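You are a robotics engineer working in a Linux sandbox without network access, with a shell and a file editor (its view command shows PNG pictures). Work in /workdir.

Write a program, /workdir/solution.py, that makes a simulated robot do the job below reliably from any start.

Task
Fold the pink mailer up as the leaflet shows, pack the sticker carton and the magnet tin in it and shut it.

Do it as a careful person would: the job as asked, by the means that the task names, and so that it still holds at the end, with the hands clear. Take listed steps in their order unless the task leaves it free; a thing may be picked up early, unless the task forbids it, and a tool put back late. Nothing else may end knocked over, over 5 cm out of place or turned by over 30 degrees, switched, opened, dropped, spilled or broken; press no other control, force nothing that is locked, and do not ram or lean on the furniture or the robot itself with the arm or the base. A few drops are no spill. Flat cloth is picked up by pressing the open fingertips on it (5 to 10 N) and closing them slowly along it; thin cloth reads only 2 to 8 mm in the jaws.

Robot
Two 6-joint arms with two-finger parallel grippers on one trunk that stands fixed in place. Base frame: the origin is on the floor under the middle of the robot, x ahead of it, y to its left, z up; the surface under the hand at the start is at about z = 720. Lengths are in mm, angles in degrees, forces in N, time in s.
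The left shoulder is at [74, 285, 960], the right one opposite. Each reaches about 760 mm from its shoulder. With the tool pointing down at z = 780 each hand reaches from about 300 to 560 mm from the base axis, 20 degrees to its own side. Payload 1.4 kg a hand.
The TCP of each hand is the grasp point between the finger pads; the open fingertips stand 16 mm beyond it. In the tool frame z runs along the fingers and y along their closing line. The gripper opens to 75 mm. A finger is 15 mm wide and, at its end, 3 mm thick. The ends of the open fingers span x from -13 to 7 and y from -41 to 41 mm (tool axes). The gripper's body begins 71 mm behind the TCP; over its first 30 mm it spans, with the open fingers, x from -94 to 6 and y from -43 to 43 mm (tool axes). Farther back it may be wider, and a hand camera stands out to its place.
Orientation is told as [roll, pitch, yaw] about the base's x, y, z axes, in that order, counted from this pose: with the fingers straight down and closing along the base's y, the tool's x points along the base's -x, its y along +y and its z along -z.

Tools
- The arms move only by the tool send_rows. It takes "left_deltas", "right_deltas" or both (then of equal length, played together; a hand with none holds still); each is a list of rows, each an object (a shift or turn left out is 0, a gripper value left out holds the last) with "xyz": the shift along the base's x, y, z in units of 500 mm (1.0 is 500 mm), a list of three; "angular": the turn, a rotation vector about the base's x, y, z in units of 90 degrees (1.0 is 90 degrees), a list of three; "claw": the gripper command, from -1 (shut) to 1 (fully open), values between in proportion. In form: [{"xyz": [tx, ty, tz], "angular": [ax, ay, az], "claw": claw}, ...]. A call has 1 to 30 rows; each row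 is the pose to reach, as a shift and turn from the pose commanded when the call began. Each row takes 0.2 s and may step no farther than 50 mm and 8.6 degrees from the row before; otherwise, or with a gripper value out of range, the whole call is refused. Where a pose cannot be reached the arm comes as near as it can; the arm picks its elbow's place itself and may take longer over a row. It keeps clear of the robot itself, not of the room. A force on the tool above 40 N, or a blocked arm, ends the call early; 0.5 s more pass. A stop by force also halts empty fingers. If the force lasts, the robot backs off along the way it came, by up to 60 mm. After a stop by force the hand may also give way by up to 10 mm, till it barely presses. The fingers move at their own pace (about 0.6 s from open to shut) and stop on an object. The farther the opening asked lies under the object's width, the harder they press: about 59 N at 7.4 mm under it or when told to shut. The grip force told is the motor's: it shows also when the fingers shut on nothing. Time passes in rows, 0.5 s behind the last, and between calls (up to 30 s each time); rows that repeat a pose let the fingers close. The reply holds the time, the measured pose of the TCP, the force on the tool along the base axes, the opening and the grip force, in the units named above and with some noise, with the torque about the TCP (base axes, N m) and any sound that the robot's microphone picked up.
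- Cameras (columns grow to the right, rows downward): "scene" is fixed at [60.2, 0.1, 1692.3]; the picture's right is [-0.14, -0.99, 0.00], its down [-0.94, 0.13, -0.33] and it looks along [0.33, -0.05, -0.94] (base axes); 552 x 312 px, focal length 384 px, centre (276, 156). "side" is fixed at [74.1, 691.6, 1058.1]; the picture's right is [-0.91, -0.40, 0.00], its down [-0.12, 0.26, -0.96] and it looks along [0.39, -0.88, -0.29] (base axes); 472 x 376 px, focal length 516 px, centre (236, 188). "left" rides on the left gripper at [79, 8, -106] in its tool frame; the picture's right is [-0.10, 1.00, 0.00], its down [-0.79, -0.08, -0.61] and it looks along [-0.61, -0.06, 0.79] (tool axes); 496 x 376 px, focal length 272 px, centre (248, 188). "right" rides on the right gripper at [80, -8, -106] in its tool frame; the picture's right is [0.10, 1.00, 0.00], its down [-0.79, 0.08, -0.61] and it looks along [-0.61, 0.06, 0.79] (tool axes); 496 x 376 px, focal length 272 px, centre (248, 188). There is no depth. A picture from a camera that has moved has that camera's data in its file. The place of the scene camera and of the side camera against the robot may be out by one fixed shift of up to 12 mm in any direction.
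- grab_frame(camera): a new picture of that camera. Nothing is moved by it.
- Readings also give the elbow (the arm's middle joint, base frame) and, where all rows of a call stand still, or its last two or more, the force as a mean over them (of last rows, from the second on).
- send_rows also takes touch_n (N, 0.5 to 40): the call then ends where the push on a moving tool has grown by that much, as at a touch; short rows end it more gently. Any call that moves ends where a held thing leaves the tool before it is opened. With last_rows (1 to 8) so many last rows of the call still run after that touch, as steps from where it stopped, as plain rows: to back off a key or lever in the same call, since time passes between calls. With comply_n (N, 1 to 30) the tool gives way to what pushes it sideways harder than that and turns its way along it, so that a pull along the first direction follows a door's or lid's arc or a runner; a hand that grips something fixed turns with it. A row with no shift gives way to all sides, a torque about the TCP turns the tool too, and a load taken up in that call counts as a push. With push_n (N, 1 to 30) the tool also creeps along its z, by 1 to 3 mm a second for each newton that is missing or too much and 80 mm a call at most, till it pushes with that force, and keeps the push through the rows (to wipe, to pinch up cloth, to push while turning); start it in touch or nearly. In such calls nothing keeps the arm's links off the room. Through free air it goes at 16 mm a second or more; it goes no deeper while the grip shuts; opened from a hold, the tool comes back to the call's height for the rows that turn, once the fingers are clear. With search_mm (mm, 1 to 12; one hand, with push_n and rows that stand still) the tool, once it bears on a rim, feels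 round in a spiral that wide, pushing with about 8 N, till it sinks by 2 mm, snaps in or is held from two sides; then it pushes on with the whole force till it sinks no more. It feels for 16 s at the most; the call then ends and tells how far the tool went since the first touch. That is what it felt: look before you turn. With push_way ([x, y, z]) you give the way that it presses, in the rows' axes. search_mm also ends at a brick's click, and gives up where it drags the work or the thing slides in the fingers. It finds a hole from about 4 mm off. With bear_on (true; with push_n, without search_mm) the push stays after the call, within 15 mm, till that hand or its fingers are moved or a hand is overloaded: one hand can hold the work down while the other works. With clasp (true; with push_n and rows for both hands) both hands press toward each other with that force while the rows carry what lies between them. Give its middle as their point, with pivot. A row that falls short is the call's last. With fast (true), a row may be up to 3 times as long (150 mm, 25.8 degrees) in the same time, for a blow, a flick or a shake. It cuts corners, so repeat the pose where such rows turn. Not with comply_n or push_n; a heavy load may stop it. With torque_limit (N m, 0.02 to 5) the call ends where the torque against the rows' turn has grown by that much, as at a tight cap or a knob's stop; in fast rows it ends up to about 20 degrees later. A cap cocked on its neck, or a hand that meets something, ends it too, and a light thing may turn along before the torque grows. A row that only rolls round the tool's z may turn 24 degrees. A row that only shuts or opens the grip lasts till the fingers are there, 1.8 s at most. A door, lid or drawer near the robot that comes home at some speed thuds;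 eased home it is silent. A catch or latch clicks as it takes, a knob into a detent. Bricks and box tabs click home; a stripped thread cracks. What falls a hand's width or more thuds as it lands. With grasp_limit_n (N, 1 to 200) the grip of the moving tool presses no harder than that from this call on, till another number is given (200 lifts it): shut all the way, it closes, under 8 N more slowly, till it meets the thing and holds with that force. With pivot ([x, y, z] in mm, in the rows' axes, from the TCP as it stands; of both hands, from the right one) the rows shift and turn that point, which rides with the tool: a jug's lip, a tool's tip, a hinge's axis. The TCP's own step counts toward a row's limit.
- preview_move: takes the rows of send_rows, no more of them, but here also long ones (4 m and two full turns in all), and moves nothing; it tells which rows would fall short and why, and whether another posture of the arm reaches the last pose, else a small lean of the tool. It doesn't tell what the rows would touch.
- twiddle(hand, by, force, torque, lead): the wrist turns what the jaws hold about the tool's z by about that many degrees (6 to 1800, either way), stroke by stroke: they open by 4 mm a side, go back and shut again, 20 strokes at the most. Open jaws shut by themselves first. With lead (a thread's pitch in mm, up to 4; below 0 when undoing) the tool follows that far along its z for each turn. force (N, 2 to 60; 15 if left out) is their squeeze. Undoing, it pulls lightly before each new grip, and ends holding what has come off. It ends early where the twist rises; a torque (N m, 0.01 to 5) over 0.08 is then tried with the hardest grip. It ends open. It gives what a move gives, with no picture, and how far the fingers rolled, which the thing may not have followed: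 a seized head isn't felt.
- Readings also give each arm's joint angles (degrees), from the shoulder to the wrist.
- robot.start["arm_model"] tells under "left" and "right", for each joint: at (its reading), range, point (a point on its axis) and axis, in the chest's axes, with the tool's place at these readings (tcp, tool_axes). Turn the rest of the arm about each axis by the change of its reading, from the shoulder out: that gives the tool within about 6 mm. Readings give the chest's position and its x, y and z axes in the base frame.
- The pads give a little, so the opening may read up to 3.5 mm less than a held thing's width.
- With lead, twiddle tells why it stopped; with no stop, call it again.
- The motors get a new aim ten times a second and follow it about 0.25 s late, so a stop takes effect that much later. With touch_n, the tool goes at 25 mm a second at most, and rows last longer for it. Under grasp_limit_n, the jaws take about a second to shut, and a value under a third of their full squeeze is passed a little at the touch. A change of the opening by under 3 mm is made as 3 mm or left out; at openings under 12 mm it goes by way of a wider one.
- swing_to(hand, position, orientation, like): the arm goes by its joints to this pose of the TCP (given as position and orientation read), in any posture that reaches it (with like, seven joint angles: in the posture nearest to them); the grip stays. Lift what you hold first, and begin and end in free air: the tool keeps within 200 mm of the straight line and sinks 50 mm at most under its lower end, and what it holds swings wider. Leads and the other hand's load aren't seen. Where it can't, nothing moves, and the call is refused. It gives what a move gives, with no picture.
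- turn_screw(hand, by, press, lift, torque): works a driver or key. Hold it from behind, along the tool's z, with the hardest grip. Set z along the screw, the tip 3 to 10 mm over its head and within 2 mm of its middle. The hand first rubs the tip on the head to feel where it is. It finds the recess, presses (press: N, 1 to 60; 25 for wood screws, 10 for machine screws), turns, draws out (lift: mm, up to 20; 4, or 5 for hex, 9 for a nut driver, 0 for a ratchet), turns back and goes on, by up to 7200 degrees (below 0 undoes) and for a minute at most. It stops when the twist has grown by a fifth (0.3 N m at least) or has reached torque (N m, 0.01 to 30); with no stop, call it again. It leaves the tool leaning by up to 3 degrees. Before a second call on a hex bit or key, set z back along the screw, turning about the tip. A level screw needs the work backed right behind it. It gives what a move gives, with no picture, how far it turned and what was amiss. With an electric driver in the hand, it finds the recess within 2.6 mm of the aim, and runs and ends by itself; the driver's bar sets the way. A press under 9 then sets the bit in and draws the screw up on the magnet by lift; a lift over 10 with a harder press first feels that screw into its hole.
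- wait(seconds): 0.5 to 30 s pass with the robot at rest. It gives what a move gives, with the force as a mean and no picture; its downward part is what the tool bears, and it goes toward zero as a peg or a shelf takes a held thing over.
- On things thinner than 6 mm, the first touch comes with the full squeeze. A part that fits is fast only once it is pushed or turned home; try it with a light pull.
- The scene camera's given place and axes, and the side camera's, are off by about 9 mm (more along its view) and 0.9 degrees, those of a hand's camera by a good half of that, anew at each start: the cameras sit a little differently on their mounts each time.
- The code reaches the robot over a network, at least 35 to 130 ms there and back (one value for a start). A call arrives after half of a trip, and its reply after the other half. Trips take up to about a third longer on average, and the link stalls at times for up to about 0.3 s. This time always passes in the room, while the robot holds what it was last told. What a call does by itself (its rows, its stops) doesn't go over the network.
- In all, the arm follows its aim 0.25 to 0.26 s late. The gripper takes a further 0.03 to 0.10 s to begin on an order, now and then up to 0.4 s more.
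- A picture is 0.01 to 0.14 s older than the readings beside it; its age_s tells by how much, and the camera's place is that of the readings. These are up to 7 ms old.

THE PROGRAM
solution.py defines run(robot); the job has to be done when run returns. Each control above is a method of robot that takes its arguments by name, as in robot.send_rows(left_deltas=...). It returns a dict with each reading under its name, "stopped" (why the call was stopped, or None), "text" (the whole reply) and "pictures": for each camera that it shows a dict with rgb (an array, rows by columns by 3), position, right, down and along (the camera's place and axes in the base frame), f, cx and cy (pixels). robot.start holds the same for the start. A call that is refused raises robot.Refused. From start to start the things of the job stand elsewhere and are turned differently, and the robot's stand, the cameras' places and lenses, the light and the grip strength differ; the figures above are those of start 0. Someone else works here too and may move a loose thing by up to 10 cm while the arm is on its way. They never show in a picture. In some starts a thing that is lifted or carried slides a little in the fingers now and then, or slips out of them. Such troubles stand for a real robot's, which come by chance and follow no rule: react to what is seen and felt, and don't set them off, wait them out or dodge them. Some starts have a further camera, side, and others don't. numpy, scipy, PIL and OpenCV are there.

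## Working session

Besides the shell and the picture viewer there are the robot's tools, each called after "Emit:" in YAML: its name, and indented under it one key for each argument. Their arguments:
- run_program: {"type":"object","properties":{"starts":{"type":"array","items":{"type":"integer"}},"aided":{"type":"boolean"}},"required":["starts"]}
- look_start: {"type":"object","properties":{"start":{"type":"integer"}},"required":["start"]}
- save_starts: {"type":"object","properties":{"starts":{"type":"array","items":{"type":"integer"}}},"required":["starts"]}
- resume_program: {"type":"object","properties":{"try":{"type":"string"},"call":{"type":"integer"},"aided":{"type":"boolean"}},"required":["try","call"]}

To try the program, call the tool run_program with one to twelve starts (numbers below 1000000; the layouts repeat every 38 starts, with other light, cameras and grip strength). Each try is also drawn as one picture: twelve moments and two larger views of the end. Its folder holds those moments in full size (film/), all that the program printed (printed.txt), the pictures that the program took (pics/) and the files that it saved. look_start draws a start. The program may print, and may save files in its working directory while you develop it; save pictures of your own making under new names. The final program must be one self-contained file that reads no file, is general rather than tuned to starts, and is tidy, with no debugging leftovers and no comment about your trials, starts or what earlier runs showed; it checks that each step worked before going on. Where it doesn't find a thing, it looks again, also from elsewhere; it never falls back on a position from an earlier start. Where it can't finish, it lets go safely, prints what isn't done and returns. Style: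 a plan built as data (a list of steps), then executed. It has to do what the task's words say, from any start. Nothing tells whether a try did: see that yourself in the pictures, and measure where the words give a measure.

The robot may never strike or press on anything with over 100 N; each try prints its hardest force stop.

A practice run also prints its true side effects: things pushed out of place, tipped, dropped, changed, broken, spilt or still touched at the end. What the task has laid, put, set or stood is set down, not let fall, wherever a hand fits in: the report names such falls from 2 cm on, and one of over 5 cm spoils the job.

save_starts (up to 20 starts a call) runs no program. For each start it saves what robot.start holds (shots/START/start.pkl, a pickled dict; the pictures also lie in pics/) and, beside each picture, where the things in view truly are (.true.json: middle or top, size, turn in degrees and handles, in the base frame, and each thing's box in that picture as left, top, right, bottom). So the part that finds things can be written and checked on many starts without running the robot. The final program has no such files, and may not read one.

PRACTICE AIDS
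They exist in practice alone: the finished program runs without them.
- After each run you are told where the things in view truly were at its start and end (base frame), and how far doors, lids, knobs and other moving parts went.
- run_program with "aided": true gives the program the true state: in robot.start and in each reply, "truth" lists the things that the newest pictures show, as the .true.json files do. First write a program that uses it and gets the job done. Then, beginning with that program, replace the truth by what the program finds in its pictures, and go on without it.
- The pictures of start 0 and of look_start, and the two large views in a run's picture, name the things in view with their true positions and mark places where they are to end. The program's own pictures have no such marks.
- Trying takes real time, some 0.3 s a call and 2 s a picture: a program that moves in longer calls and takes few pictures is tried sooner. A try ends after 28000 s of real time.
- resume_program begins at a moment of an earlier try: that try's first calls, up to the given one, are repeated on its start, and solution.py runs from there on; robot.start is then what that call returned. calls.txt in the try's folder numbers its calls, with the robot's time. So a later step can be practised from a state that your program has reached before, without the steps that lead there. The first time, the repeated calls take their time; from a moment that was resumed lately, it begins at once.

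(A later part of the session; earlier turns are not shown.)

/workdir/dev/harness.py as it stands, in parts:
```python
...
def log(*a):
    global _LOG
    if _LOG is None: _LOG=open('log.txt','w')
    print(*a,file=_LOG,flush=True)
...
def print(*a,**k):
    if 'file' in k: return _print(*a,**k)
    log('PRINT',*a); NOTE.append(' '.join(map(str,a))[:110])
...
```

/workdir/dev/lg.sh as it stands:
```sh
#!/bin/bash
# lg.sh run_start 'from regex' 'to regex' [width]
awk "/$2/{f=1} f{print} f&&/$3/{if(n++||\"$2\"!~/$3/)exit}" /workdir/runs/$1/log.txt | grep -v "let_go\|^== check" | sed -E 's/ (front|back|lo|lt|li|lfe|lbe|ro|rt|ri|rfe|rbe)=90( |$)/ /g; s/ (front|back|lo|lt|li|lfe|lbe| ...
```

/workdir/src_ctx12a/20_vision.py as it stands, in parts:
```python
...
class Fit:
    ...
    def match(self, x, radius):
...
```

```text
truly, parts that move: pink mailer front wall turns from 90 (shut) to 0 (open) degrees: 0 at the start, -0.1 to 160.5 on the way, 90.3 at the end; pink mailer right front ear turns from 90 (shut) to 0 (open) degrees: -0 at the start, -75.8 to 172 on the way, 89.5 at the end; pink mailer right lid wing turns from 90 (shut) to 0 (open) degrees: 0 at the start, 0 to 170.7 on the way, 91.9 at the end; pink mailer right back ear turns from 90 (shut) to 0 (open) degrees: 0 at the start, -78.3 to 166.6 on the way, 89.5 at the end; pink mailer left front ear turns from 90 (shut) to 0 (open) degrees: -0 at the start, -75.8 to 164.6 on the way, 89.5 at the end; pink mailer right outer wall turns from 90 (shut) to 0 (open) degrees: -0 at the start, -0 to 90.4 on the way, 89.5 at the end; pink mailer right inner wall turns from 90 (shut) to 0 (open) degrees: -0 at the start, -0.1 to 104.1 on the way, 88 at the end; pink mailer right wall top turns from 90 (shut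) to 0 (open) degrees: -0 at the start, -0.1 to 98.9 on the way, 91.3 at the end
3@58 raise the front wall: ok x2 Trying to raise the front wall: the left hand was stopped
8@399 fold and lock the left side: ok x2 Trying to fold and lock the left side: the left side's two walls are not between the fingers
14@720 shut the lid: FAILED x5 Trying to shut the lid: the left hand has slipped off the side wall; Trying to shut the lid: the left hand has slipped off the side wall; Trying to shut the lid: the left hand has slipped off the side wall; Trying to shut the lid: the left hand has slipped off the side wall; Trying to shut the lid: 
end 14 (414,-12,-115) err(2,-4,-0) front=89 back=90 lid=-33 tuck=59 lo=90 lt=90 li=90[85] lfe=90 lbe=90 lw=92 ro=90 rt=90 ri=90 rfe=90 rbe=90 rw=92 real 1581s

start 21: the program ran to its end; ended at 1116 s after 775 calls; force stops 0; side effects: none; picture: runs/075_start21/film.png
truly, at the start (base frame, mm): pink mailer middle [448.0, -194.0, 721.0], turned -107.0 degrees; sticker carton middle [498.0, 158.0, 728.0], turned -119.0 degrees; pink mailer inside top [452.0, -195.0, 723.0], turned -107.0 degrees; magnet tin middle [496.0, -414.0, 728.0], turned -85.0 degrees; pink mailer left front ear middle [401.0, -59.0, 721.0], turned to -0.0 degrees (shut 90.0, open 0.0); pink mailer front wall middle [366.0, -168.0, 721.0], turned to 0.0 degrees (shut 90.0, open 0.0); pink mailer left wall top middle [494.0, -45.0, 721.0], turned to 0.0 degrees (shut 90.0, open 0.0); pink mailer left inner wall middle [504.0, -14.0, 721.0], turned to 0.0 degrees (shut 90.0, open 0.0); pink mailer left outer wall middle [485.0, -76.0, 721.0], turned to -0.0 degrees (shut 90.0, open 0.0); pink mailer right inner wall middle [393.0, -374.0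, 721.0], turned to 0.0 degrees (shut 90.0, open 0.0); pink mailer right wall top middle [402.0, -343.0, 721.0], turned to 0.0 degrees (shut 90.0, open 0.0); pink mailer right front ear middle [333.0, -278.0, 721.0], turned to -0.0 degrees (shut 90.0, open 0.0); pink mailer left back ear middle [563.0, -109.0, 721.0], turned to 0.0 degrees (shut 90.0, open 0.0); pink mailer right outer wall middle [412.0, -311.0, 721.0], turned to -0.0 degrees (shut 90.0, open 0.0); pink mailer back wall middle [530.0, -219.0, 721.0], turned to -0.0 degrees (shut 90.0, open 0.0)
truly, at the end (base frame, mm): pink mailer middle [409.0, -8.0, 721.0], turned -115.0 degrees; sticker carton middle [432.0, 3.0, 731.0], turned 156.0 degrees; pink mailer inside top [412.0, -10.0, 723.0], turned -115.0 degrees; magnet tin middle [399.0, -44.0, 731.0], turned -20.0 degrees; pink mailer right wall top middle [371.0, -90.0, 781.0], turned to 89.5 degrees (shut 90.0, open 0.0); pink mailer right outer wall middle [370.0, -93.0, 751.0], turned to 89.5 degrees (shut 90.0, open 0.0); pink mailer right back ear middle [399.0, -103.0, 749.0], turned to 89.5 degrees (shut 90.0, open 0.0); pink mailer right inner wall middle [373.0, -87.0, 752.0], turned to 89.8 degrees (shut 90.0, open 0.0); pink mailer right lid wing middle [375.0, -82.0, 757.0], turned to 92.1 degrees (shut 90.0, open 0.0); pink mailer right front ear middle [342.0, -77.0, 750.0], turned to 89.5 degrees (shut 90.0, open 0.0); pink mailer left front ear middle [417.0, 87.0, 750.0], turned to 89.5 degrees (shut 90.0, open 0.0); pink mailer left wall top middle [446.0, 74.0, 781.0], turned to 89.8 degrees (shut 90.0, open 0.0); pink mailer left outer wall middle [447.0, 77.0, 751.0], turned to 89.5 degrees (shut 90.0, open 0.0); pink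 mailer left inner wall middle [444.0, 70.0, 752.0], turned to 89.5 degrees (shut 90.0, open 0.0); pink mailer left lid wing middle [443.0, 65.0, 757.0], turned to 92.3 degrees (shut 90.0, open 0.0); pink mailer left back ear middle [474.0, 61.0, 749.0], turned to 89.5 degrees (shut 90.0, open 0.0)
truly, parts that move: pink mailer left front ear turns from 90 (shut) to 0 (open) degrees: -0 at the start, -72.8 to 168.9 on the way, 89.5 at the end; pink mailer front wall turns from 90 (shut) to 0 (open) degrees: 0 at the start, 0 to 159.7 on the way, 89.3 at the end; pink mailer left wall top turns from 90 (shut) to 0 (open) degrees: 0 at the start, 0 to 99.3 on the way, 89.8 at the end; pink mailer left inner wall turns from 90 (shut) to 0 (open) degrees: 0 at the start, 0 to 107.7 on the way, 89.5 at the end; pink mailer left outer wall turns from 90 (shut) to 0 (open) degrees: -0 at the start, -0 to 90.4 on the way, 89.5 at the end; pink mailer right inner wall turns from 90 (shut) to 0 (open) degrees: 0 at the start, 0 to 110.7 on the way, 89.8 at the end; pink mailer right wall top turns from 90 (shut) to 0 (open) degrees: 0 at the start, 0 to 98.3 on the way, 89.5 at the end; pink mailer right front ear turns from 90 (shut) to 0 (open) degrees: -0 at the start, -72.8 to 168.8 on the way, 89.5 at the end
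8@392 fold and lock the left side: ok x2 Trying to fold and lock the left side: the left side's two walls are not between the fingers
end 14 (410,-5,-116) err(1,3,-1) front=89 back=90 lid=105[91] tuck=90 lo=90 lt=90 li=90 lfe=90 lbe=90 lw=95 ro=90 rt=90 ri=90 rfe=90 rbe=90 rw=91 real 1489s
```

```bash
cd /workdir; python3 dev/sides2.py 075; for s in 29 34 37 21; do grep -B4 "two walls are not" runs/075_start$s/log.txt | head -4 | cut -c1-150; echo; done; grep -h "stopped" -B2 -A1 runs/075_start{29,12}/log.txt | cut -c1-260
```

```text
75_start32 true f 88.0 b 84.2 seen f 87 b 82.1 top 90 click 2
75_start37 true f 88.1 b 86.3 seen f 87 b 85.3 top 98 click None
75_start24 true f 88.9 b 86.4 seen f 88 b 85.4 top 98 click 2
75_start26 true f 86.6 b 87.3 seen f 86 b 86.4 top 99 click 2
75_start35 true f 87.6 b 88.3 seen f 87 b 87.0 top 99 click 3
75_start12 true f 87.3 b 88.8 seen f 86 b 87.2 top 99 click 1
75_start2 true f 88.4 b 89.1 seen f 87 b 87.6 top 98 click 1
75_start34 true f 88.5 b 89.1 seen f 88 b 87.4 top 99 click 3
75_start29 true f 88.0 b 89.2 seen f 87 b 88.0 top 98 click None
75_start25 true f 87.4 b 89.3 seen f 86 b 87.1 top 99 click 3
75_start21 true f 88.1 b 89.4 seen f 87 b 87.7 top 98 click 2
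75_start30 true f 87.6 b 90.0 seen f 87 b 88.5 top 98 click 2
  378 roll_inner_wall r(78,1,16.3) w31 F(-0,0,-4) | ri=54
  379 roll_inner_wall r(79,2,16.8) w31 F(1,0,-1) | 
  380 ease l(-86,19,0.2) w2.3 g54 F(-0,-0,-8) | lbe=90
  381 grip r(83,1,17.1) w18.2 g32 F(1,0,-1) | ri=89 rt=78

  434 roll_inner_wall l(-79,-2,15.5) w32 F(0,0,-3) | li=52
  435 roll_inner_wall l(-81,-1,15.3) w32 F(-1,0,-0) | 
  436 ease r(27,-14,3.3) w0 F(-0,-0,-10) | 
  437 grip l(-85,-2,15.7) w18.7 g37 F(-1,1,-0) | lt=81 li=86

  429 roll_inner_wall r(77,2,18.1) w32 F(-0,0,-4) | ri=51
  430 roll_inner_wall r(78,4,18.7) w32 F(1,0,-1) | 
  431 ease l(-93,21,2.0) w2.3 g50 F(0,0,-9) | 
  432 grip r(84,2,19.1) w15.9 g25 F(0,1,-2) | rt=74 ri=96

  442 roll_inner_wall l(-78,-1,16.1) w32 F(-0,0,-3) | li=51
  443 roll_inner_wall l(-80,1,16.2) w32 F(-1,0,-1) | 
  444 ease r(29,-12,4.3) w0 F(-1,0,-10) | 
  445 grip l(-85,-0,15.9) w17.9 g30 F(-1,0,-0) | lt=79 li=88

  586 flatten_wing l(-78,66,105.5) w52 F(4,-0,-1) | lid=-35
  587 flatten_wing l(-69,74,104.5) w46 F(7,-1,-1) | x=414 y=-2 yaw=-78
   [588] stopped: stopped in row 2 (left hand): the held thing left the tool; the comman before [-1.5, 4.2, 2.1] [-1.3, -0.3, 12.5] after [0.9, 1.0, 0.0] [0.3, 0.1, 0.1]
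  591 send r(48,-54,36.1) w2.6 g54 F(-2,0,-16) | lw=48 lid=-33 x=419 y=-6
--
  648 flatten_wing l(-119,56,105.5) w75 F(-1,0,0) | 
  650 withdraw r(45,-56,35.9) w2.6 g54 F(-1,0,-3) | 
   [651] stopped: stopped in row 1 (right hand): the force on the tool passed its limit  before [1.0, 0.2, -0.5] [-2.9, -1.1, 17.9] after [0.5, -0.2, 0.6] [2.7, 1.2, 0.6]
  653 grip r(50,-65,14.7) w30 F(0,-0,0) | ri=87 rt=92 x=417 y=-7 yaw=-78
--
  119 rock l(25,-80,1.8) w64.4 g15 F(-0,0,-24) | front=18
  120 rock l(24,-78,5.8) w63.8 g11 F(-1,1,-24) | front=27
   [121] stopped: stopped in row 4 (left hand): the force on the tool passed its limit a before [-3.1, 6.6, 24.3] [0.5, -0.1, -0.2] after [1.0, -0.1, 0.5] [-0.5, -0.7, -0.2]
  123 rock l(27,-88,21.6) w54 F(-0,-0,0) | front=10 x=407 y=34
PRINT Trying to raise the front wall: the left hand was stopped
  124 let_go l(27,-88,21.7) w54 F(-0,-0,-0) | 
--
  165 withdraw r(29,63,59.3) w0 F(-0,1,1) | 
[170] LOOK share 0.87 n 869 2s (407,31,-179) err(-0,-3,0) front=89 lfe=-37 rfe=-41
STEP 3 @58 raise the front wall: ok x2 (407,31,-179) err(-0,-3,0) front=89 lfe=-37 rfe=-41 Trying to raise the front wall: the left hand was stopped
== checkpoint 171 step 4 raise the back wall t=227.4
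```

```bash
cd /workdir; dev/lg.sh 075_start2 'left side try 1' 'left side try 3' 150 | head -110
```

```text
#### fold and lock the left side try 1
408 reach r(31,-12,14.2) w0 F(0,0,-1)
411 set_down r(37,-16,-2.1) w0 F(-2,0,-26)
[414] LOOK 0.86 n 428 0s (410,2,-93) err(1,-1,-1) front=88 back=89 lid=-41 tuck=16 lfe=85 lbe=83 ri=90[86] 
416 reach l(-228,1,12.8) w0 F(0,0,-1)
418 set_down l(-228,-1,-3.9) w0 F(0,0,-3)
419 peel l(-214,-2,-2.1) w0 F(7,0,1)
420 peel l(-211,-1,16.4) w0 F(8,0,0) | li=8 lt=8
421 peel l(-204,-1,30.6) w0 F(7,0,-1) | li=17 lt=16
422 peel l(-166,-8,39.8) w0 F(1,1,0) | li=5 lt=0
423 peel l(-221,-2,46.6) w0 F(0,0,1)
[426] LOOK 0.86 n 463 0s (410,3,-93) err(1,0,-1) front=88 back=89 lid=-40 tuck=15 li=5 lfe=85 lbe=84 ri=90[86] 
428 reach l(-227,0,12.7) w0 F(0,0,-1)
430 set_down l(-228,0,-3.6) w0 F(0,0,-3)
431 peel l(-214,0,-1.5) w0 F(7,0,1)
432 peel l(-208,0,18.5) w0 F(7,0,0) | li=17 lt=10
433 peel l(-200,0,32.8) w0 F(7,0,-1) | li=26 lt=16
434 peel l(-188,0,42.5) w0 F(5,0,-2) | li=42
435 peel l(-222,-1,46.4) w0 F(0,0,1) | li=18 lt=3
[438] LOOK 0.86 n 467 0s (410,2,-93) err(1,-1,-1) front=88 back=89 lid=-39 tuck=15 lt=1 li=20 lfe=85 lbe=84 ri=90[86] 
440 reach l(-235,1,12.8) w0 F(1,0,-1)
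442 slip_under l(-204,-3,-0.4) w0 F(0,1,0)
443 crease_side l(-174,0,55.7) w0 F(0,0,1) | li=29 lt=10 lo=22
444 follow l(-151,-1,82.8) w0 F(2,0,0) | lo=41
445 follow l(-115,-1,100.5) w0 F(2,0,0) | lo=62 lbe=87
446 crease_side l(-196,-1,32.9) w0 F(1,0,0) | li=18 lt=4 lo=28 lbe=84
447 withdraw l(-229,-11,60.0) w0 F(-1,0,1)
[450] LOOK 0.87 n 475 0s (410,2,-92) err(1,-1,0) front=87 back=89 lid=-40 tuck=14 lo=27 lt=7 li=17 lfe=85 lbe=84 ri=90[86] 
452 reach l(-203,1,17.5) w0 F(1,0,-1)
454 raise_side l(-169,-2,55.3) w0 F(0,0,1) | lo=31
455 follow l(-142,-2,78.6) w0 F(1,0,0) | lo=52 lbe=86
456 follow l(-117,3,81.9) w30 F(2,0,0) | li=25 lt=8 lo=70 lbe=88
457 follow l(-101,1,72.2) w55 F(2,0,-2) | li=29 lt=10 lfe=88 lo=80
458 follow l(-85,2,62.3) w68 F(1,0,-2) | li=33 lt=12 
459 follow l(-79,1,54.6) w68 F(2,0,-4) | li=42 lt=18 
460 follow l(-76,1,42.3) w62 F(1,0,-3) | li=59 lt=32
461 follow l(-71,-1,38.4) w54 F(-1,0,-2) | li=69 lt=37
462 follow l(-73,-1,34.2) w49 F(0,0,-2) | li=83
463 follow l(-74,-2,29.4) w42 F(0,0,-2) | li=97
464 follow l(-80,-1,21.3) w32 F(0,1,-5) | li=114 lt=35 lo=88
465 roll_inner_wall l(-81,-2,13.2) w32 F(0,0,-2) | li=119
466 roll_inner_wall l(-81,-1,13.2) w32 F(-1,0,1)
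467 ease r(33,-10,2.3) w0 F(0,0,-9) | lt=34
468 grip l(-90,-2,13.3) w8.4 g41 F(0,0,1) | li=124 lt=56 
469 seat_tabs l(-88,-2,13.6) w14 F(0,0,1) | lt=50
470 grip l(-90,-2,13.8) w10.5 g8 F(0,0,1) | lt=54
471 seat_tabs l(-91,-3,12.1) w8.7 g22 F(0,0,-13) | li=121 lt=58
472 seat_tabs l(-92,-3,10.9) w8.7 g22 F(0,0,-21)
473 seat_tabs l(-92,-7,4.2) w8.7 g22 F(0,0,-25) | li=118 lt=61
474 seat_tabs l(-89,-3,10.0) w13 F(-1,0,3) | lt=56
475 grip l(-91,-3,10.4) w8.7 g23 F(0,0,3) | li=121 lt=58
476 seat_tabs l(-91,-4,8.8) w8.7 g23 F(0,0,-11)
477 seat_tabs l(-92,-5,7.9) w8.7 g23 F(0,0,-20)
478 seat_tabs l(-92,-8,1.7) w8.7 g24 F(-1,-1,-23) | li=118 lt=61
479 seat_tabs l(-88,-5,9.6) w13 F(-1,0,4) | lt=56
480 grip l(-90,-5,9.8) w8.7 g22 F(0,0,3) | li=121 lt=58
481 seat_tabs l(-92,-6,8.0) w8.7 g23 F(0,0,-11)
482 seat_tabs l(-92,-7,6.8) w8.7 g23 F(0,0,-19) | lt=60
483 seat_tabs l(-92,-10,1.0) w8.7 g23 F(-1,-1,-23) | li=118 lt=62
484 withdraw l(-90,-6,4.1) w8.7 g23 F(0,0,-1)
485 grip l(-90,-6,4.3) w20 F(0,0,-1) | lt=57
486 withdraw l(-92,-24,63.5) w20 F(0,0,2) | li=73 lt=36 lfe=88 lo=80 x=408
487 go l(-376,-136,210.6) w20 F(0,0,0) | lfe=86 lo=52 lbe=86
488 withdraw r(47,-34,76.8) w0 F(0,0,0)
[493] LOOK 0.76 n 747 1s (409,1,-92) err(1,-2,0) front=88 lid=-41 tuck=15 lo=52 lt=45[35] li=66[72] lfe=86 lbe=88 ri=90[86] 
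[498] LOOK 0.77 n 752 3s (409,1,-92) err(1,-2,0) front=88 lid=-41 tuck=16 lo=52 lt=41[35] li=66[72] lfe=84 lbe=89 ri=90[86] 
#### fold and lock the left side try 2
501 reach r(31,-13,13.6) w0 F(0,1,-1)
503 set_down r(36,-17,-3.1) w0 F(-2,0,-26)
[505] LOOK 0.88 n 400 0s (409,2,-92) err(1,-1,0) front=88 back=89 lid=-41 tuck=16 lo=52 lt=38 li=64[72] lfe=85 lbe=89 ri=90[86] 
507 reach l(-99,1,61.2) w75 F(0,0,0)
509 follow l(-91,-3,58.2) w75 F(0,0,0) | lo=57
510 follow l(-85,-3,60.4) w75 F(1,0,1) | lo=68
511 follow l(-78,-2,62.5) w75 F(1,1,0) | lfe=88 lo=79 lbe=89
512 follow l(-74,1,62.2) w75 F(2,0,0) | lo=86
513 follow l(-74,3,47.0) w62 F(1,0,0) | lo=84
514 follow l(-73,2,38.7) w52 F(0,-1,1) | li=77
515 follow l(-74,0,35.3) w48 F(1,-1,0) | li=85 lt=40
516 follow l(-74,-1,30.5) w42 F(1,0,-1) | li=92 lt=43 lo=87
517 follow l(-77,-1,23.7) w32 F(2,0,-4) | li=101 lt=46 
518 roll_inner_wall l(-80,-3,10.4) w32 F(0,0,-1) | li=107 lt=48 lo=88
519 roll_inner_wall l(-81,-2,11.8) w32 F(-1,0,2)
520 ease r(33,-10,2.7) w0 F(0,0,-9)
521 grip l(-90,-3,11.6) w8.4 g38 F(0,0,1) | li=122 lt=57 
522 seat_tabs l(-88,-2,13.1) w14 F(0,0,2) | li=119 lt=54
523 grip l(-90,-3,13.3) w9.0 g10 F(0,0,1) | li=121 lt=58 
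524 seat_tabs l(-91,-4,11.5) w9.0 g9 F(0,0,-12) | li=119 lt=60
525 seat_tabs l(-91,-5,4.6) w9.3 g11 F(0,-1,-17)
526 seat_tabs l(-89,-3,11.7) w12.9 g3 F(0,0,2) | lt=55
527 grip l(-90,-3,11.8) w8.4 g28 F(0,0,2) | li=122 lt=58
528 seat_tabs l(-91,-4,10.1) w8.4 g27 F(0,0,-11)
529 seat_tabs l(-92,-5,9.0) w8.4 g28 F(0,0,-20) | lt=59
530 seat_tabs l(-92,-8,3.6) w8.7 g28 F(-1,0,-24) | li=118 lt=61
531 seat_tabs l(-88,-4,11.6) w13 F(-1,0,3) | lt=56
532 grip l(-90,-5,11.4) w8.7 g24 F(0,0,2) | li=121 lt=58
533 seat_tabs l(-91,-6,9.6) w8.7 g25 F(0,0,-11)
534 seat_tabs l(-91,-6,8.6) w8.7 g24 F(0,0,-20)
535 seat_tabs l(-91,-10,3.2) w8.7 g25 F(-1,0,-24) | li=118 lt=61
536 withdraw l(-90,-5,6.4) w8.7 g25 F(0,0,-1)
537 grip l(-89,-6,6.5) w20 F(0,0,-1) | lt=56
538 withdraw l(-92,-22,65.5) w20 F(0,0,2) | li=74 lt=35 lfe=87 lo=64
539 go l(-372,-132,210.3) w20 F(0,0,0) | li=72 lo=52 lbe=87
540 withdraw r(47,-35,77.2) w0 F(0,0,0)
[545] LOOK 0.77 n 752 1s (408,0,-92) err(1,-3,-1) front=88 lid=-41 tuck=16 lo=52 lt=45[35] li=63[72] lfe=92[86] ri=90[86] 
[550] LOOK 0.75 n 744 3s (408,0,-91) err(1,-3,0) front=88 lid=-41 tuck=16 lo=52 lt=37 li=70 lbe=91 ri=90[86] 
#### fold and lock the left side try 3
```

```bash
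cd /workdir; dev/lg.sh 075_start12 'shut the lid try 1' 'shut the lid try 3' 170 | head -40;  grep -h "hold_ridge" -B1 runs/075_start*/log.txt | grep -v "^--" | cut -c1-100 | paste - - | head -20; grep -n "cannot reach" -B6 runs/075_start32/log.txt | head -12 | cut -c1-200
```

```text
#### shut the lid try 1
722 reach l(-40,-53,41.2) w42 F(0,0,-1)
724 grip l(-40,-57,37.9) w2.5 g59 F(0,0,0) | x=415 Cx=435 Tx=408
725 take_front l(-41,-47,39.6) w2.5 g59 F(0,0,1) | x=413 y=-6 yaw=-115 Cy=7 Tx=398 Ty=-40
726 withdraw l(-41,-55,39.3) w2.5 g59 F(0,0,0)
727 grip l(-41,-55,39.3) w36 F(0,0,0)
728 withdraw l(-53,-55,93.7) w36 F(0,0,2)
[733] LOOK 0.65 n 502 2s (414,-10,-115) err(1,-4,0) front=89 lid=-33 tuck=59 lw=92 rw=92
735 reach l(-105,1,62.2) w12 F(0,0,1)
737 hold_ridge l(-93,1,43.3) w12.9 g8 F(0,0,-21) | lt=95 li=86
PRINT Trying to shut the lid: the left hand has slipped off the side wall
[749] LOOK 0.68 n 508 2s (414,-10,-115) err(1,-4,0) front=89 lid=-33 tuck=59 li=90[86] lw=92 rw=92
#### shut the lid try 2
752 reach l(-103,1,63.1) w12 F(0,0,1)
754 hold_ridge l(-93,1,43.1) w12.9 g8 F(0,0,-20)
PRINT Trying to shut the lid: the left hand has slipped off the side wall
[766] LOOK 0.68 n 502 2s (416,-12,-115) err(3,-6,0) front=89 lid=-32 tuck=59 lt=90[95] li=90[86] lw=92 rw=92
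#### shut the lid try 3
  735 reach l(-105,1,62.2) w12 F(0,0,1) | 	  737 hold_ridge l(-93,1,43.3) w12.9 g8 F(-0,-0,-21) | lt=95 li=86
  752 reach l(-103,1,63.1) w12 F(-0,0,1) | 	  754 hold_ridge l(-93,1,43.1) w12.9 g8 F(-0,-0,-20) | 
  769 reach l(-103,1,63.2) w12 F(-0,0,1) | 	  772 hold_ridge l(-94,1,43.0) w13.2 g8 F(-0,-0,-21) | 
  787 reach l(-104,1,62.1) w12 F(-0,0,1) | 	  789 hold_ridge l(-94,1,43.2) w13.2 g8 F(-0,-0,-21) | 
  804 reach l(-104,1,62.8) w12 F(-0,0,0) | 	  806 hold_ridge l(-92,1,42.7) w13.4 g8 F(-0,-0,-21) | y=-8
  729 reach l(-104,1,63.0) w12 F(0,1,0) | 	  731 hold_ridge l(-94,0,45.2) w12.9 g8 F(0,-0,-21) | 
  815 reach l(-104,1,63.8) w12 F(0,0,0) | 	  818 hold_ridge l(-94,1,45.6) w13.1 g8 F(0,-0,-21) | 
  677 reach l(-103,1,64.6) w12 F(0,0,0) | 	  681 hold_ridge l(-92,1,48.0) w13.1 g8 F(0,0,-22) | lt=95 li=86
  809 reach l(-103,1,63.4) w12 F(-0,0,0) | 	  813 hold_ridge l(-93,0,47.0) w13.0 g9 F(0,0,-22) | lt=94 li=86
  829 reach l(-104,1,66.5) w11 F(1,1,-0) | 	  832 hold_ridge l(-92,-1,46.0) w13.0 g8 F(-0,0,-21) | li=87 lt=94 lo=90
  717 reach l(-104,1,62.7) w12 F(0,0,1) | 	  719 hold_ridge l(-91,2,48.3) w12.9 g8 F(-0,-0,-21) | 
  692 reach l(-106,11,80.8) w13 F(2,-1,-1) | 	  696 hold_ridge l(-92,-1,51.7) w14.0 g9 F(1,0,-23) | li=86 lt=94 Ty=-48
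  717 reach l(-104,1,65.0) w12 F(0,0,0) | 	  721 hold_ridge l(-93,0,45.3) w13.3 g8 F(-0,-0,-21) | lt=95 li=86
  673 reach l(-103,-1,63.3) w12 F(-0,1,1) | 	  675 hold_ridge l(-93,0,45.3) w13.3 g9 F(-0,-0,-21) | li=86 lt=94
  795 reach l(-102,2,64.7) w12 F(-0,0,0) | 	  797 hold_ridge l(-93,0,45.3) w13.6 g8 F(1,0,-21) | 
479-  712 follow r(2,-26,103.2) w36 F(-3,5,-4) | tuck=113
480-  713 settle r(2,-27,97.4) w36 F(-2,4,-3) | lid=59
481-  714 settle r(2,-25,97.5) w36 F(-2,4,-3) | tuck=116
482-  715 follow r(-0,-28,91.2) w36 F(-2,4,-3) | lid=61 tuck=118
483-  717 follow r(-0,-32,77.0) w36 F(-2,3,-3) | lid=70
484-  718 tuck_in r(0,-47,86.9) w62 F(0,-2,-1) | tuck=103
485:PRINT Trying to shut the lid: the left hand cannot reach
--
496-  736 shut_lid r(5,-58,71.9) w62 F(-0,-0,-3) | lid=83 tuck=96
497-  737 shut_lid r(5,-58,60.9) w62 F(-0,-0,-3) | lid=90 tuck=89
498-  738 shut_lid r(7,-59,57.6) w62 F(0,-1,-10) | 
499-  739 shut_lid r(11,-59,54.8) w62 F(1,-1,-19) | 
```

```bash
cd /workdir; cat > dev/peels.py <<'EOF'
import re,glob,sys
rows=[]
for f in sorted(sum((glob.glob('/workdir/runs/%s*/log.txt'%a) for a in sys.argv[1:]),[])):
    S={}; cur=None
    for l in open(f):
        k=re.match(r'#### fold and lock the (\w+) side try (\d+)',l)
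        if k and k[2]=='1': cur=dict(s=k[1][0],mi=0,mt=0,np=0,seq=[],rest=[],f=f.split('/')[3][1:]); rows.append(cur); prev=''
        elif l.startswith('####'): cur=None
        if '|' in l:
            for k,v in re.findall(r'(\w+)=(-?\d+)',l.split('|')[1]): S[k]=int(v)
        if cur is None or '|' not in l: continue
        i,t=S.get(cur['s']+'i',0),S.get(cur['s']+'t',0); w=l.split()[1]
        if w=='peel': cur['mi']=max(cur['mi'],i); cur['mt']=max(cur['mt'],t)
        if prev=='peel' and w!='peel': cur['rest'].append(cur['last'])
        cur['last']=(i,t)
        if w=='raise_side': cur['on']=1
        if w=='follow' and cur.get('on'): cur['seq'].append((i,t))
        if w=='roll_inner_wall': cur['on']=0
        prev=w
for c in sorted(rows,key=lambda c:c['mi']): print(c['f'].replace('start',''),c['s'],'max',c['mi'],c['mt'],'rest',*['%d/%d'%x for x in c['rest']],':',*['%d/%d'%x for x in c['seq'][3:]])
EOF
python3 dev/peels.py 068 072 073 074 075
```

```text
72_4 l max 16 16 rest 4/1 : 19/17 19/41 19/65 19/81 19/96 28/98 56/98
68_31 r max 20 23 rest 4/6 :
72_23 r max 22 21 rest 6/5 : 19/21 19/43 19/67 19/86 19/97 34/97 52/97
72_21 r max 24 21 rest 7/5 : 20/21 20/45 25/62 39/69 45/74 53/82 62/88
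75_32 l max 24 18 rest 7/3 : 22/21 22/45 22/64 22/84 20/96 31/99 46/99
74_15 l max 25 17 rest 8/3 : 23/19 23/44 23/66 21/85 21/99 31/99 51/99
75_12 r max 25 19 rest 7/4 : 22/22 22/45 22/66 22/85 18/96 35/99 49/99
75_21 r max 25 20 rest 8/4 : 22/20 22/47 22/70 22/84 22/95 35/98 51/98
75_29 l max 25 19 rest 7/4 : 19/16 24/32 24/60 24/79 22/94 28/98 47/98
68_18 r max 26 18 rest 8/4 : 22/18 25/42 23/66 23/84 23/91 39/94 52/97
68_27 l max 26 17 rest 8/3 : 22/18 22/41 22/63 22/81 22/97 31/99 50/99
75_25 r max 26 18 rest 8/3 : 23/20 23/45 23/64 23/83 21/96 33/99 54/99
75_37 l max 26 20 rest 7/4 : 22/19 24/40 24/62 19/87 19/97 30/99 48/99
68_12 r max 27 17 rest 9/3 : 25/19 25/43 25/64 26/77 39/77 62/75 75/75
68_19 r max 27 19 rest 8/5 : 20/17 25/33 25/63 24/80 24/89 38/92 52/95
68_28 l max 27 16 rest 8/2 : 24/17 24/40 24/62 24/82 24/97 29/99 51/99
72_16 l max 27 15 rest 8/2 : 24/17 24/43 24/64 24/81 24/94 32/99 49/99
75_26 r max 27 17 rest 9/4 : 23/16 27/34 27/58 27/75 26/87 32/99 49/99
75_32 r max 27 18 rest 8/4 : 24/19 25/42 25/62 25/78 24/90 39/90 56/90
75_34 r max 27 16 rest 9/3 : 25/19 25/43 25/65 25/81 25/93 33/99 51/99
68_20 r max 28 16 rest 9/2 : 25/18 25/42 25/62 32/71 36/80 50/85 60/89
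72_17 r max 28 18 rest 9/3 : 25/18 25/37 25/59 28/76 33/83 44/89 56/91
72_3 r max 28 20 rest 9/5 : 22/18 26/38 26/60 26/77 24/88 31/99 47/99
72_9 r max 28 21 rest 9/5 : 20/17 26/34 24/62 24/80 24/91 31/98 50/98
75_26 l max 28 16 rest 9/1 : 24/16 27/35 27/59 27/77 25/92 32/99 48/99
72_2 r max 29 18 rest 10/4 : 24/18 26/43 26/60 34/66 51/66 69/66 86/66
72_22 r max 29 20 rest 10/5 : 22/17 27/35 27/56 27/74 25/85 37/92 50/96
72_3 l max 29 16 rest 10/2 : 25/16 28/35 28/57 28/75 28/89 30/98 50/98
72_4 r max 29 21 rest 10/5 : 23/18 27/36 27/60 27/76 26/89 32/98 48/98
73_2 r max 29 15 rest 10/1 : 26/16 28/40 28/61 31/69 47/69 68/69 83/67
75_29 r max 29 18 rest 10/4 : 25/18 28/32 27/60 27/74 27/87 35/98 49/98
75_35 r max 29 18 rest 10/5 : 25/19 27/39 27/59 25/80 25/91 32/99 49/99
68_8 r max 30 18 rest 11/5 : 24/17 30/33 30/60 28/77 26/90 38/94 56/94
72_7 r max 30 17 rest 10/3 : 26/16 29/34 29/58 27/74 27/88 35/95 52/98
72_9 l max 30 16 rest 10/2 : 27/17 27/34 28/57 27/74 27/88 31/99 46/99
75_24 l max 30 16 rest 10/2 : 27/16 30/36 30/60 26/80 26/91 36/99 47/99
75_25 l max 30 18 rest 10/3 : 25/16 30/31 30/57 30/74 28/89 30/98 46/98
75_30 r max 30 19 rest 10/5 : 23/17 28/34 28/60 28/76 26/91 32/98 50/98
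75_30 l max 30 15 rest 10/2 : 27/16 27/36 29/60 27/77 27/91 31/99 45/99
68_0 r max 31 16 rest 10/2 :
68_11 r max 31 21 rest 11/6 : 22/16 30/28 30/54 30/76 28/87 43/89 61/89
68_19 l max 31 17 rest 11/3 : 25/15 30/29 30/54 30/73 28/86 32/99 46/99
68_28 r max 31 18 rest 11/4 : 26/17 30/35 30/58 30/76 29/88 32/99 47/99
68_6 r max 31 19 rest 11/5 : 27/19 30/34 30/59 30/76 28/89 37/94 56/94
68_6 l max 31 16 rest 11/2 : 27/16 30/35 28/57 28/74 28/87 33/99 49/99
68_8 l max 31 15 rest 10/1 : 27/16 29/39 29/59 29/78 26/91 33/99 46/99
72_13 r max 31 18 rest 11/4 : 24/15 30/29 30/56 30/72 35/78 47/85 59/90
72_22 l max 31 17 rest 1/0 11/3 : 25/16 29/36 29/56 24/82 24/91 30/98 49/98
72_7 l max 31 16 rest 10/2 : 26/15 29/37 29/60 29/77 26/90 33/98 50/98
75_2 r max 31 16 rest 11/2 : 27/16 30/34 30/62 30/77 27/89 34/98 49/98
75_21 l max 31 18 rest 10/4 : 24/16 31/26 31/53 31/72 28/86 28/99 45/99
75_24 r max 31 16 rest 11/3 : 27/16 31/32 31/56 31/72 31/87 31/98 47/98
68_18 l max 32 16 rest 11/2 : 25/14 32/24 32/54 32/70 32/85 32/99 42/99
72_21 l max 32 20 rest 11/5 : 22/15 30/27 30/53 30/71 28/83 28/99 42/99
72_23 l max 32 16 rest 11/2 : 28/16 31/35 31/57 28/74 28/86 32/99 45/99
72_15 r max 33 18 rest 12/4 : 25/15 32/25 35/50 37/64 44/69 71/64 88/60
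75_34 l max 33 17 rest 12/2 : 27/14 33/27 35/53 33/70 31/82 31/98 44/98
68_20 l max 34 17 rest 12/2 : 28/15 33/30 33/50 35/69 33/83 33/97 42/99
68_27 r max 34 17 rest 12/3 : 27/15 33/31 33/48 33/67 35/76 59/76 69/82
68_36 r max 34 18 rest 12/4 :
72_17 l max 34 17 rest 12/3 : 27/15 32/28 31/53 31/70 31/84 31/99 44/99
75_12 l max 34 19 rest 12/4 : 26/15 34/25 35/49 35/66 35/79 33/95 42/99
75_37 r max 34 16 rest 13/2 : 29/16 33/30 33/52 32/69 32/78 32/98 45/98
72_16 r max 35 19 rest 13/5 : 26/15 34/27 34/52 34/67 34/80 34/95 47/95
68_11 l max 36 16 rest 4/0 14/3 : 31/15 36/32 36/54 34/71 34/84 34/98 46/98
68_12 l max 36 20 rest 13/5 : 24/14 35/23 36/47 36/63 36/75 35/94 43/99
73_2 l max 36 16 rest 13/2 : 29/14 35/28 35/52 35/68 35/80 35/97 50/97
74_15 r max 36 18 rest 14/4 : 25/13 35/24 35/48 35/65 35/79 35/95 52/95
72_13 l max 42 17 rest 4/1 17/3 : 29/11 41/20 44/46 44/60 44/73 44/90 48/99
75_2 l max 42 16 rest 5/0 18/3 : 33/12 42/18 59/32 69/37 83/37 97/37 114/35
75_35 l max 45 17 rest 4/1 19/4 : 32/11 43/17 51/37 55/49 59/58 60/71 60/86
```

```bash
cd /workdir; dev/lg.sh 075_start29 'left wing try 1' 'STEP 9' 150 | cut -c1-125 | awk 'NR>7' | head -75
```

```text
570 grip l(-107,96,106.1) w2.1 g54 F(0,0,1) | lw=1 lid=-39
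571 bend_wing l(-105,87,112.2) w2.1 g54 F(0,0,1) | lw=28 lid=-36
572 bend_wing l(-96,77,119.2) w2.1 g54 F(1,1,-1) | lw=57 lid=-34
573 bend_wing l(-84,71,122.9) w2.1 g54 F(0,2,-1) | lw=87 lid=-31
574 bend_wing l(-69,75,123.4) w2.1 g55 F(-1,1,1) | lw=118 x=411
575 bend_wing l(-94,79,120.7) w2.1 g54 F(1,0,0) | lw=61
576 withdraw l(-94,79,120.3) w2.1 g54 F(0,0,0)
577 grip l(-94,79,119.9) w30 F(0,0,0) | lw=59
578 withdraw l(-120,48,163.3) w30 F(-1,-1,1)
[581] LOOK 0.62 n 231 2s (409,1,-76) err(-2,-2,0) front=92 back=95[89] lid=-36[-32] tuck=17 lw=72[59] 
583 reach l(-106,70,99.0) w52 F(1,0,0)
585 flatten_wing l(-89,64,104.1) w52 F(1,0,0) | lid=-33
586 flatten_wing l(-78,66,105.5) w52 F(4,0,-1) | lid=-35
587 flatten_wing l(-69,74,104.5) w46 F(7,-1,-1) | x=414 y=-2 yaw=-78
[588] stopped: stopped in row 2 (left hand): the held thing left the tool; the comman before [-1.5, 4.2, 2.1] [-1.3, -0.3, 12
591 send r(48,-54,36.1) w2.6 g54 F(-2,0,-16) | lw=48 lid=-33 x=419 y=-6
591 flatten_wing l(-63,81,103.3) w35 F(0,0,0)
592 flatten_wing l(-59,82,104.0) w35 F(8,-2,-1) | yaw=-80
593 flatten_wing l(-52,87,102.8) w26 F(10,-2,-2) | lw=39 lid=-30 x=423 y=-10
594 grip l(-43,84,102.5) w10 F(3,-3,0) | lw=14 lid=-22 x=421
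595 flatten_wing l(-52,57,104.9) w75 F(0,-1,0) | lw=35 lid=-28
596 flatten_wing l(-120,51,106.3) w75 F(-1,0,1) | x=419 y=-8
597 go l(-396,-23,207.5) w75 F(0,0,2) | back=91
598 withdraw r(48,-53,39.6) w2.6 g54 F(0,0,-1) | x=417 yaw=-78
599 grip r(49,-53,39.2) w30 F(0,0,-1)
600 withdraw r(90,-58,78.6) w30 F(0,0,1)
[605] LOOK 0.72 n 651 2s (417,-11,-79) err(0,-4,-1) back=91 lid=-30 tuck=21[13] lw=37 
#### fold the left wing try 2
609 reach r(41,-53,41.6) w42 F(-1,0,-2)
611 grip r(39,-56,39.1) w2.6 g54 F(-1,0,-1)
612 take_front r(31,-60,41.1) w2.6 g54 F(-1,0,-1) | x=410 y=1 yaw=-76
615 held_for r(42,-56,36.4) w2.6 g54 F(0,0,-14) | y=3
[618] LOOK 0.66 n 262 1s (409,0,-76) err(-1,-3,0) lid=-29 tuck=17[13] lw=36 
620 reach l(-104,69,119.3) w36 F(1,1,-1)
624 grip l(-103,73,118.5) w2.1 g54 F(0,0,0) | lw=38
625 bend_wing l(-96,65,122.6) w2.1 g54 F(1,1,-1) | lw=56 lid=-27
626 bend_wing l(-88,60,124.9) w2.1 g54 F(1,2,-2) | lw=76 lid=-24
627 bend_wing l(-79,59,126.3) w2.1 g54 F(0,2,0) | lw=97
[628] ['left hand out of reach, approached as far as the arm can: row 4 (row 4: the arm would meet the other arm; short by 4.
REFUSED swing_to it found no way there; nothing moved
630 send r(44,-62,29.1) w2.6 g54 F(1,0,-12) | lw=114
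630 bend_wing l(-70,61,127.0) w2.1 g54 F(0,0,0)
631 bend_wing l(-95,66,123.8) w2.1 g54 F(1,0,-1) | lw=62
632 withdraw l(-94,66,123.7) w2.1 g54 F(0,0,0)
633 grip l(-94,66,123.8) w30 F(0,0,0) | lw=61 lid=-29
634 withdraw l(-119,31,161.3) w30 F(-2,-2,3) | back=89
[637] LOOK 0.67 n 253 2s (409,2,-77) err(-2,0,-1) front=92 back=88 lid=-29 tuck=23[13] lw=51[61] 
639 reach l(-121,77,96.9) w52 F(1,0,0)
641 flatten_wing l(-89,71,105.3) w52 F(1,0,0) | lw=79 lid=-31
642 flatten_wing l(-74,72,106.3) w52 F(2,0,0) | lw=97
643 flatten_wing l(-61,74,105.0) w46 F(2,0,0) | lw=115 lid=-33
644 flatten_wing l(-50,74,105.6) w36 F(3,0,0) | lw=132
645 flatten_wing l(-41,75,104.9) w27 F(3,0,0) | lw=147 lid=-30
646 grip l(-40,77,103.5) w8.8 g3 F(3,-1,0) | lw=172 lid=-24
647 flatten_wing l(-50,60,106.3) w75 F(0,0,0) | lw=91 lid=-31
648 flatten_wing l(-119,56,105.5) w75 F(-1,0,0)
650 withdraw r(45,-56,35.9) w2.6 g54 F(-1,0,-3)
[651] stopped: stopped in row 1 (right hand): the force on the tool passed its limit  before [1.0, 0.2, -0.5] [-2.9, -1.1, 17
653 grip r(50,-65,14.7) w30 F(0,0,0) | ri=87 rt=92 x=417 y=-7 yaw=-78
654 withdraw r(86,-60,70.0) w30 F(1,0,2)
[659] LOOK 0.73 n 728 2s (416,-9,-79) err(-1,-2,-1) back=91 lid=-33 tuck=23[13] lw=91 
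STEP 9 @552 fold the left wing: ok x2 (416,-9,-79) err(-1,-2,-1) back=91 lid=-33 tuck=23[13] lw=91 
```

```bash
cd /workdir; dev/lg.sh 075_start32 'shut the lid try 1' 'shut the lid try 2' 150 | head -22;  dev/lg.sh 075_start26 'front wall try 1' 'front wall try 2' 130 | grep "LOOK\|PRINT"; dev/lg.sh 075_start26 'front wall try 1' 'front wall try 2' 130 | tail -16
```

```text
#### shut the lid try 1
678 reach l(-41,-54,43.1) w42 F(0,0,-2)
680 grip l(-40,-57,36.5) w2.5 g56 F(0,0,-1) | x=415 y=-2 Cx=428 Cy=16 Tx=414 Ty=-38
681 take_front l(-43,-51,39.7) w2.5 g56 F(0,0,0) | x=406 y=-10 yaw=-116 Cx=423 Cy=4 Tx=397 Ty=-46
682 settle l(-40,-56,39.6) w2.5 g56 F(0,0,0) | x=408 y=-12 Cx=425 Cy=2 Tx=399
683 withdraw l(-41,-56,39.3) w2.5 g56 F(0,0,0)
684 grip l(-40,-56,39.4) w36 F(0,0,0)
685 withdraw l(-52,-57,94.4) w36 F(0,0,2)
[690] LOOK 0.69 n 569 2s (411,-10,-116) err(3,2,0) front=89 lid=-33 tuck=58 lw=90 rw=89
692 reach l(-106,11,80.8) w13 F(2,-1,-1)
696 hold_ridge l(-92,-1,51.7) w14.0 g9 F(1,0,-23) | li=86 lt=94 Ty=-48
[699] LOOK 0.73 n 317 0s (412,-12,-116) err(4,1,0) front=92 lid=-34 tuck=58 lw=91 rw=88
701 reach r(2,93,134.0) w75 F(0,0,-1)
703 tuck_in r(0,50,150.0) w75 F(0,-1,1) | lid=-18
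704 tuck_in r(1,10,155.9) w75 F(1,-1,2) | lid=3
705 tuck_in r(1,-27,148.4) w75 F(1,-1,1) | lid=26
706 tuck_in r(0,-53,133.8) w75 F(-1,-2,-3) | lid=46
707 tuck_in r(1,-49,118.5) w50 F(0,0,-2) | lid=52
708 tuck_in r(2,-42,107.8) w36 F(0,1,-1) | lid=56 tuck=82
709 follow r(2,-35,106.5) w36 F(-1,3,-3) | tuck=94
710 settle r(2,-31,104.6) w36 F(-1,3,-2) | tuck=103
712 follow r(2,-26,103.2) w36 F(-3,5,-4) | tuck=113
[93] LOOK 0.87 n 964 0s (462,28,-143) err(1,-3,0) 
[111] LOOK 0.84 n 890 1s (446,29,-152) err(1,-3,1) 
[129] LOOK 0.85 n 901 1s (447,33,-155) err(0,-3,0) 
[147] LOOK 0.88 n 896 1s (439,32,-160) err(1,-3,0) 
[165] LOOK 0.88 n 862 0s (424,33,-169) err(0,-3,0) 
[183] LOOK 0.87 n 835 0s (418,32,-174) err(1,-4,0) 
[201] LOOK 0.87 n 826 0s (415,33,-175) err(0,-3,0) 
[219] LOOK 0.86 n 821 0s (414,34,-176) err(1,-3,0) 
PRINT Trying to raise the front wall: the blank does not follow the fingers
[232] LOOK 0.87 n 765 2s (414,33,-176) err(1,-4,0) 
196 drag l(-9,-95,41.6) w0 F(0,0,2) r(47,224,43.8) w0 F(0,0,1)
[201] LOOK 0.87 n 826 0s (415,33,-175) err(0,-3,0) 
204 drag l(-13,-88,14.9) w0 F(0,0,-1) r(6,224,13.7) w0 F(0,0,-1)
206 drag l(-9,-94,-0.1) w0 F(0,0,-6) r(12,227,0.3) w0 F(0,0,-6)
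207 drag l(-9,-94,-0.1) w0 F(0,0,-6) r(12,226,0.6) w0 F(0,-1,-6)
208 drag l(-9,-94,0.1) w0 F(0,1,-6) r(12,226,0.6) w0 F(0,-1,-6)
209 drag l(-9,-94,0.0) w0 F(-1,0,-6) r(13,226,0.8) w0 F(1,-2,-6)
210 drag l(-10,-95,0.3) w0 F(-1,0,-6) r(19,221,1.0) w0 F(2,-2,-5)
211 drag l(-10,-95,0.3) w0 F(-1,0,-6) r(22,220,1.1) w0 F(3,-2,-6)
212 drag l(-11,-96,0.2) w0 F(-1,0,-6) r(30,216,1.0) w0 F(3,-2,-6) | yaw=-176
213 drag l(-11,-96,0.1) w0 F(-1,0,-6) r(37,214,0.6) w0 F(3,-2,-6) | x=413
214 drag l(-8,-97,42.1) w0 F(0,0,2) r(37,215,42.4) w0 F(0,0,2)
[219] LOOK 0.86 n 821 0s (414,34,-176) err(1,-3,0) 
PRINT Trying to raise the front wall: the blank does not follow the fingers
[232] LOOK 0.87 n 765 2s (414,33,-176) err(1,-4,0) 
#### raise the front wall try 2
```

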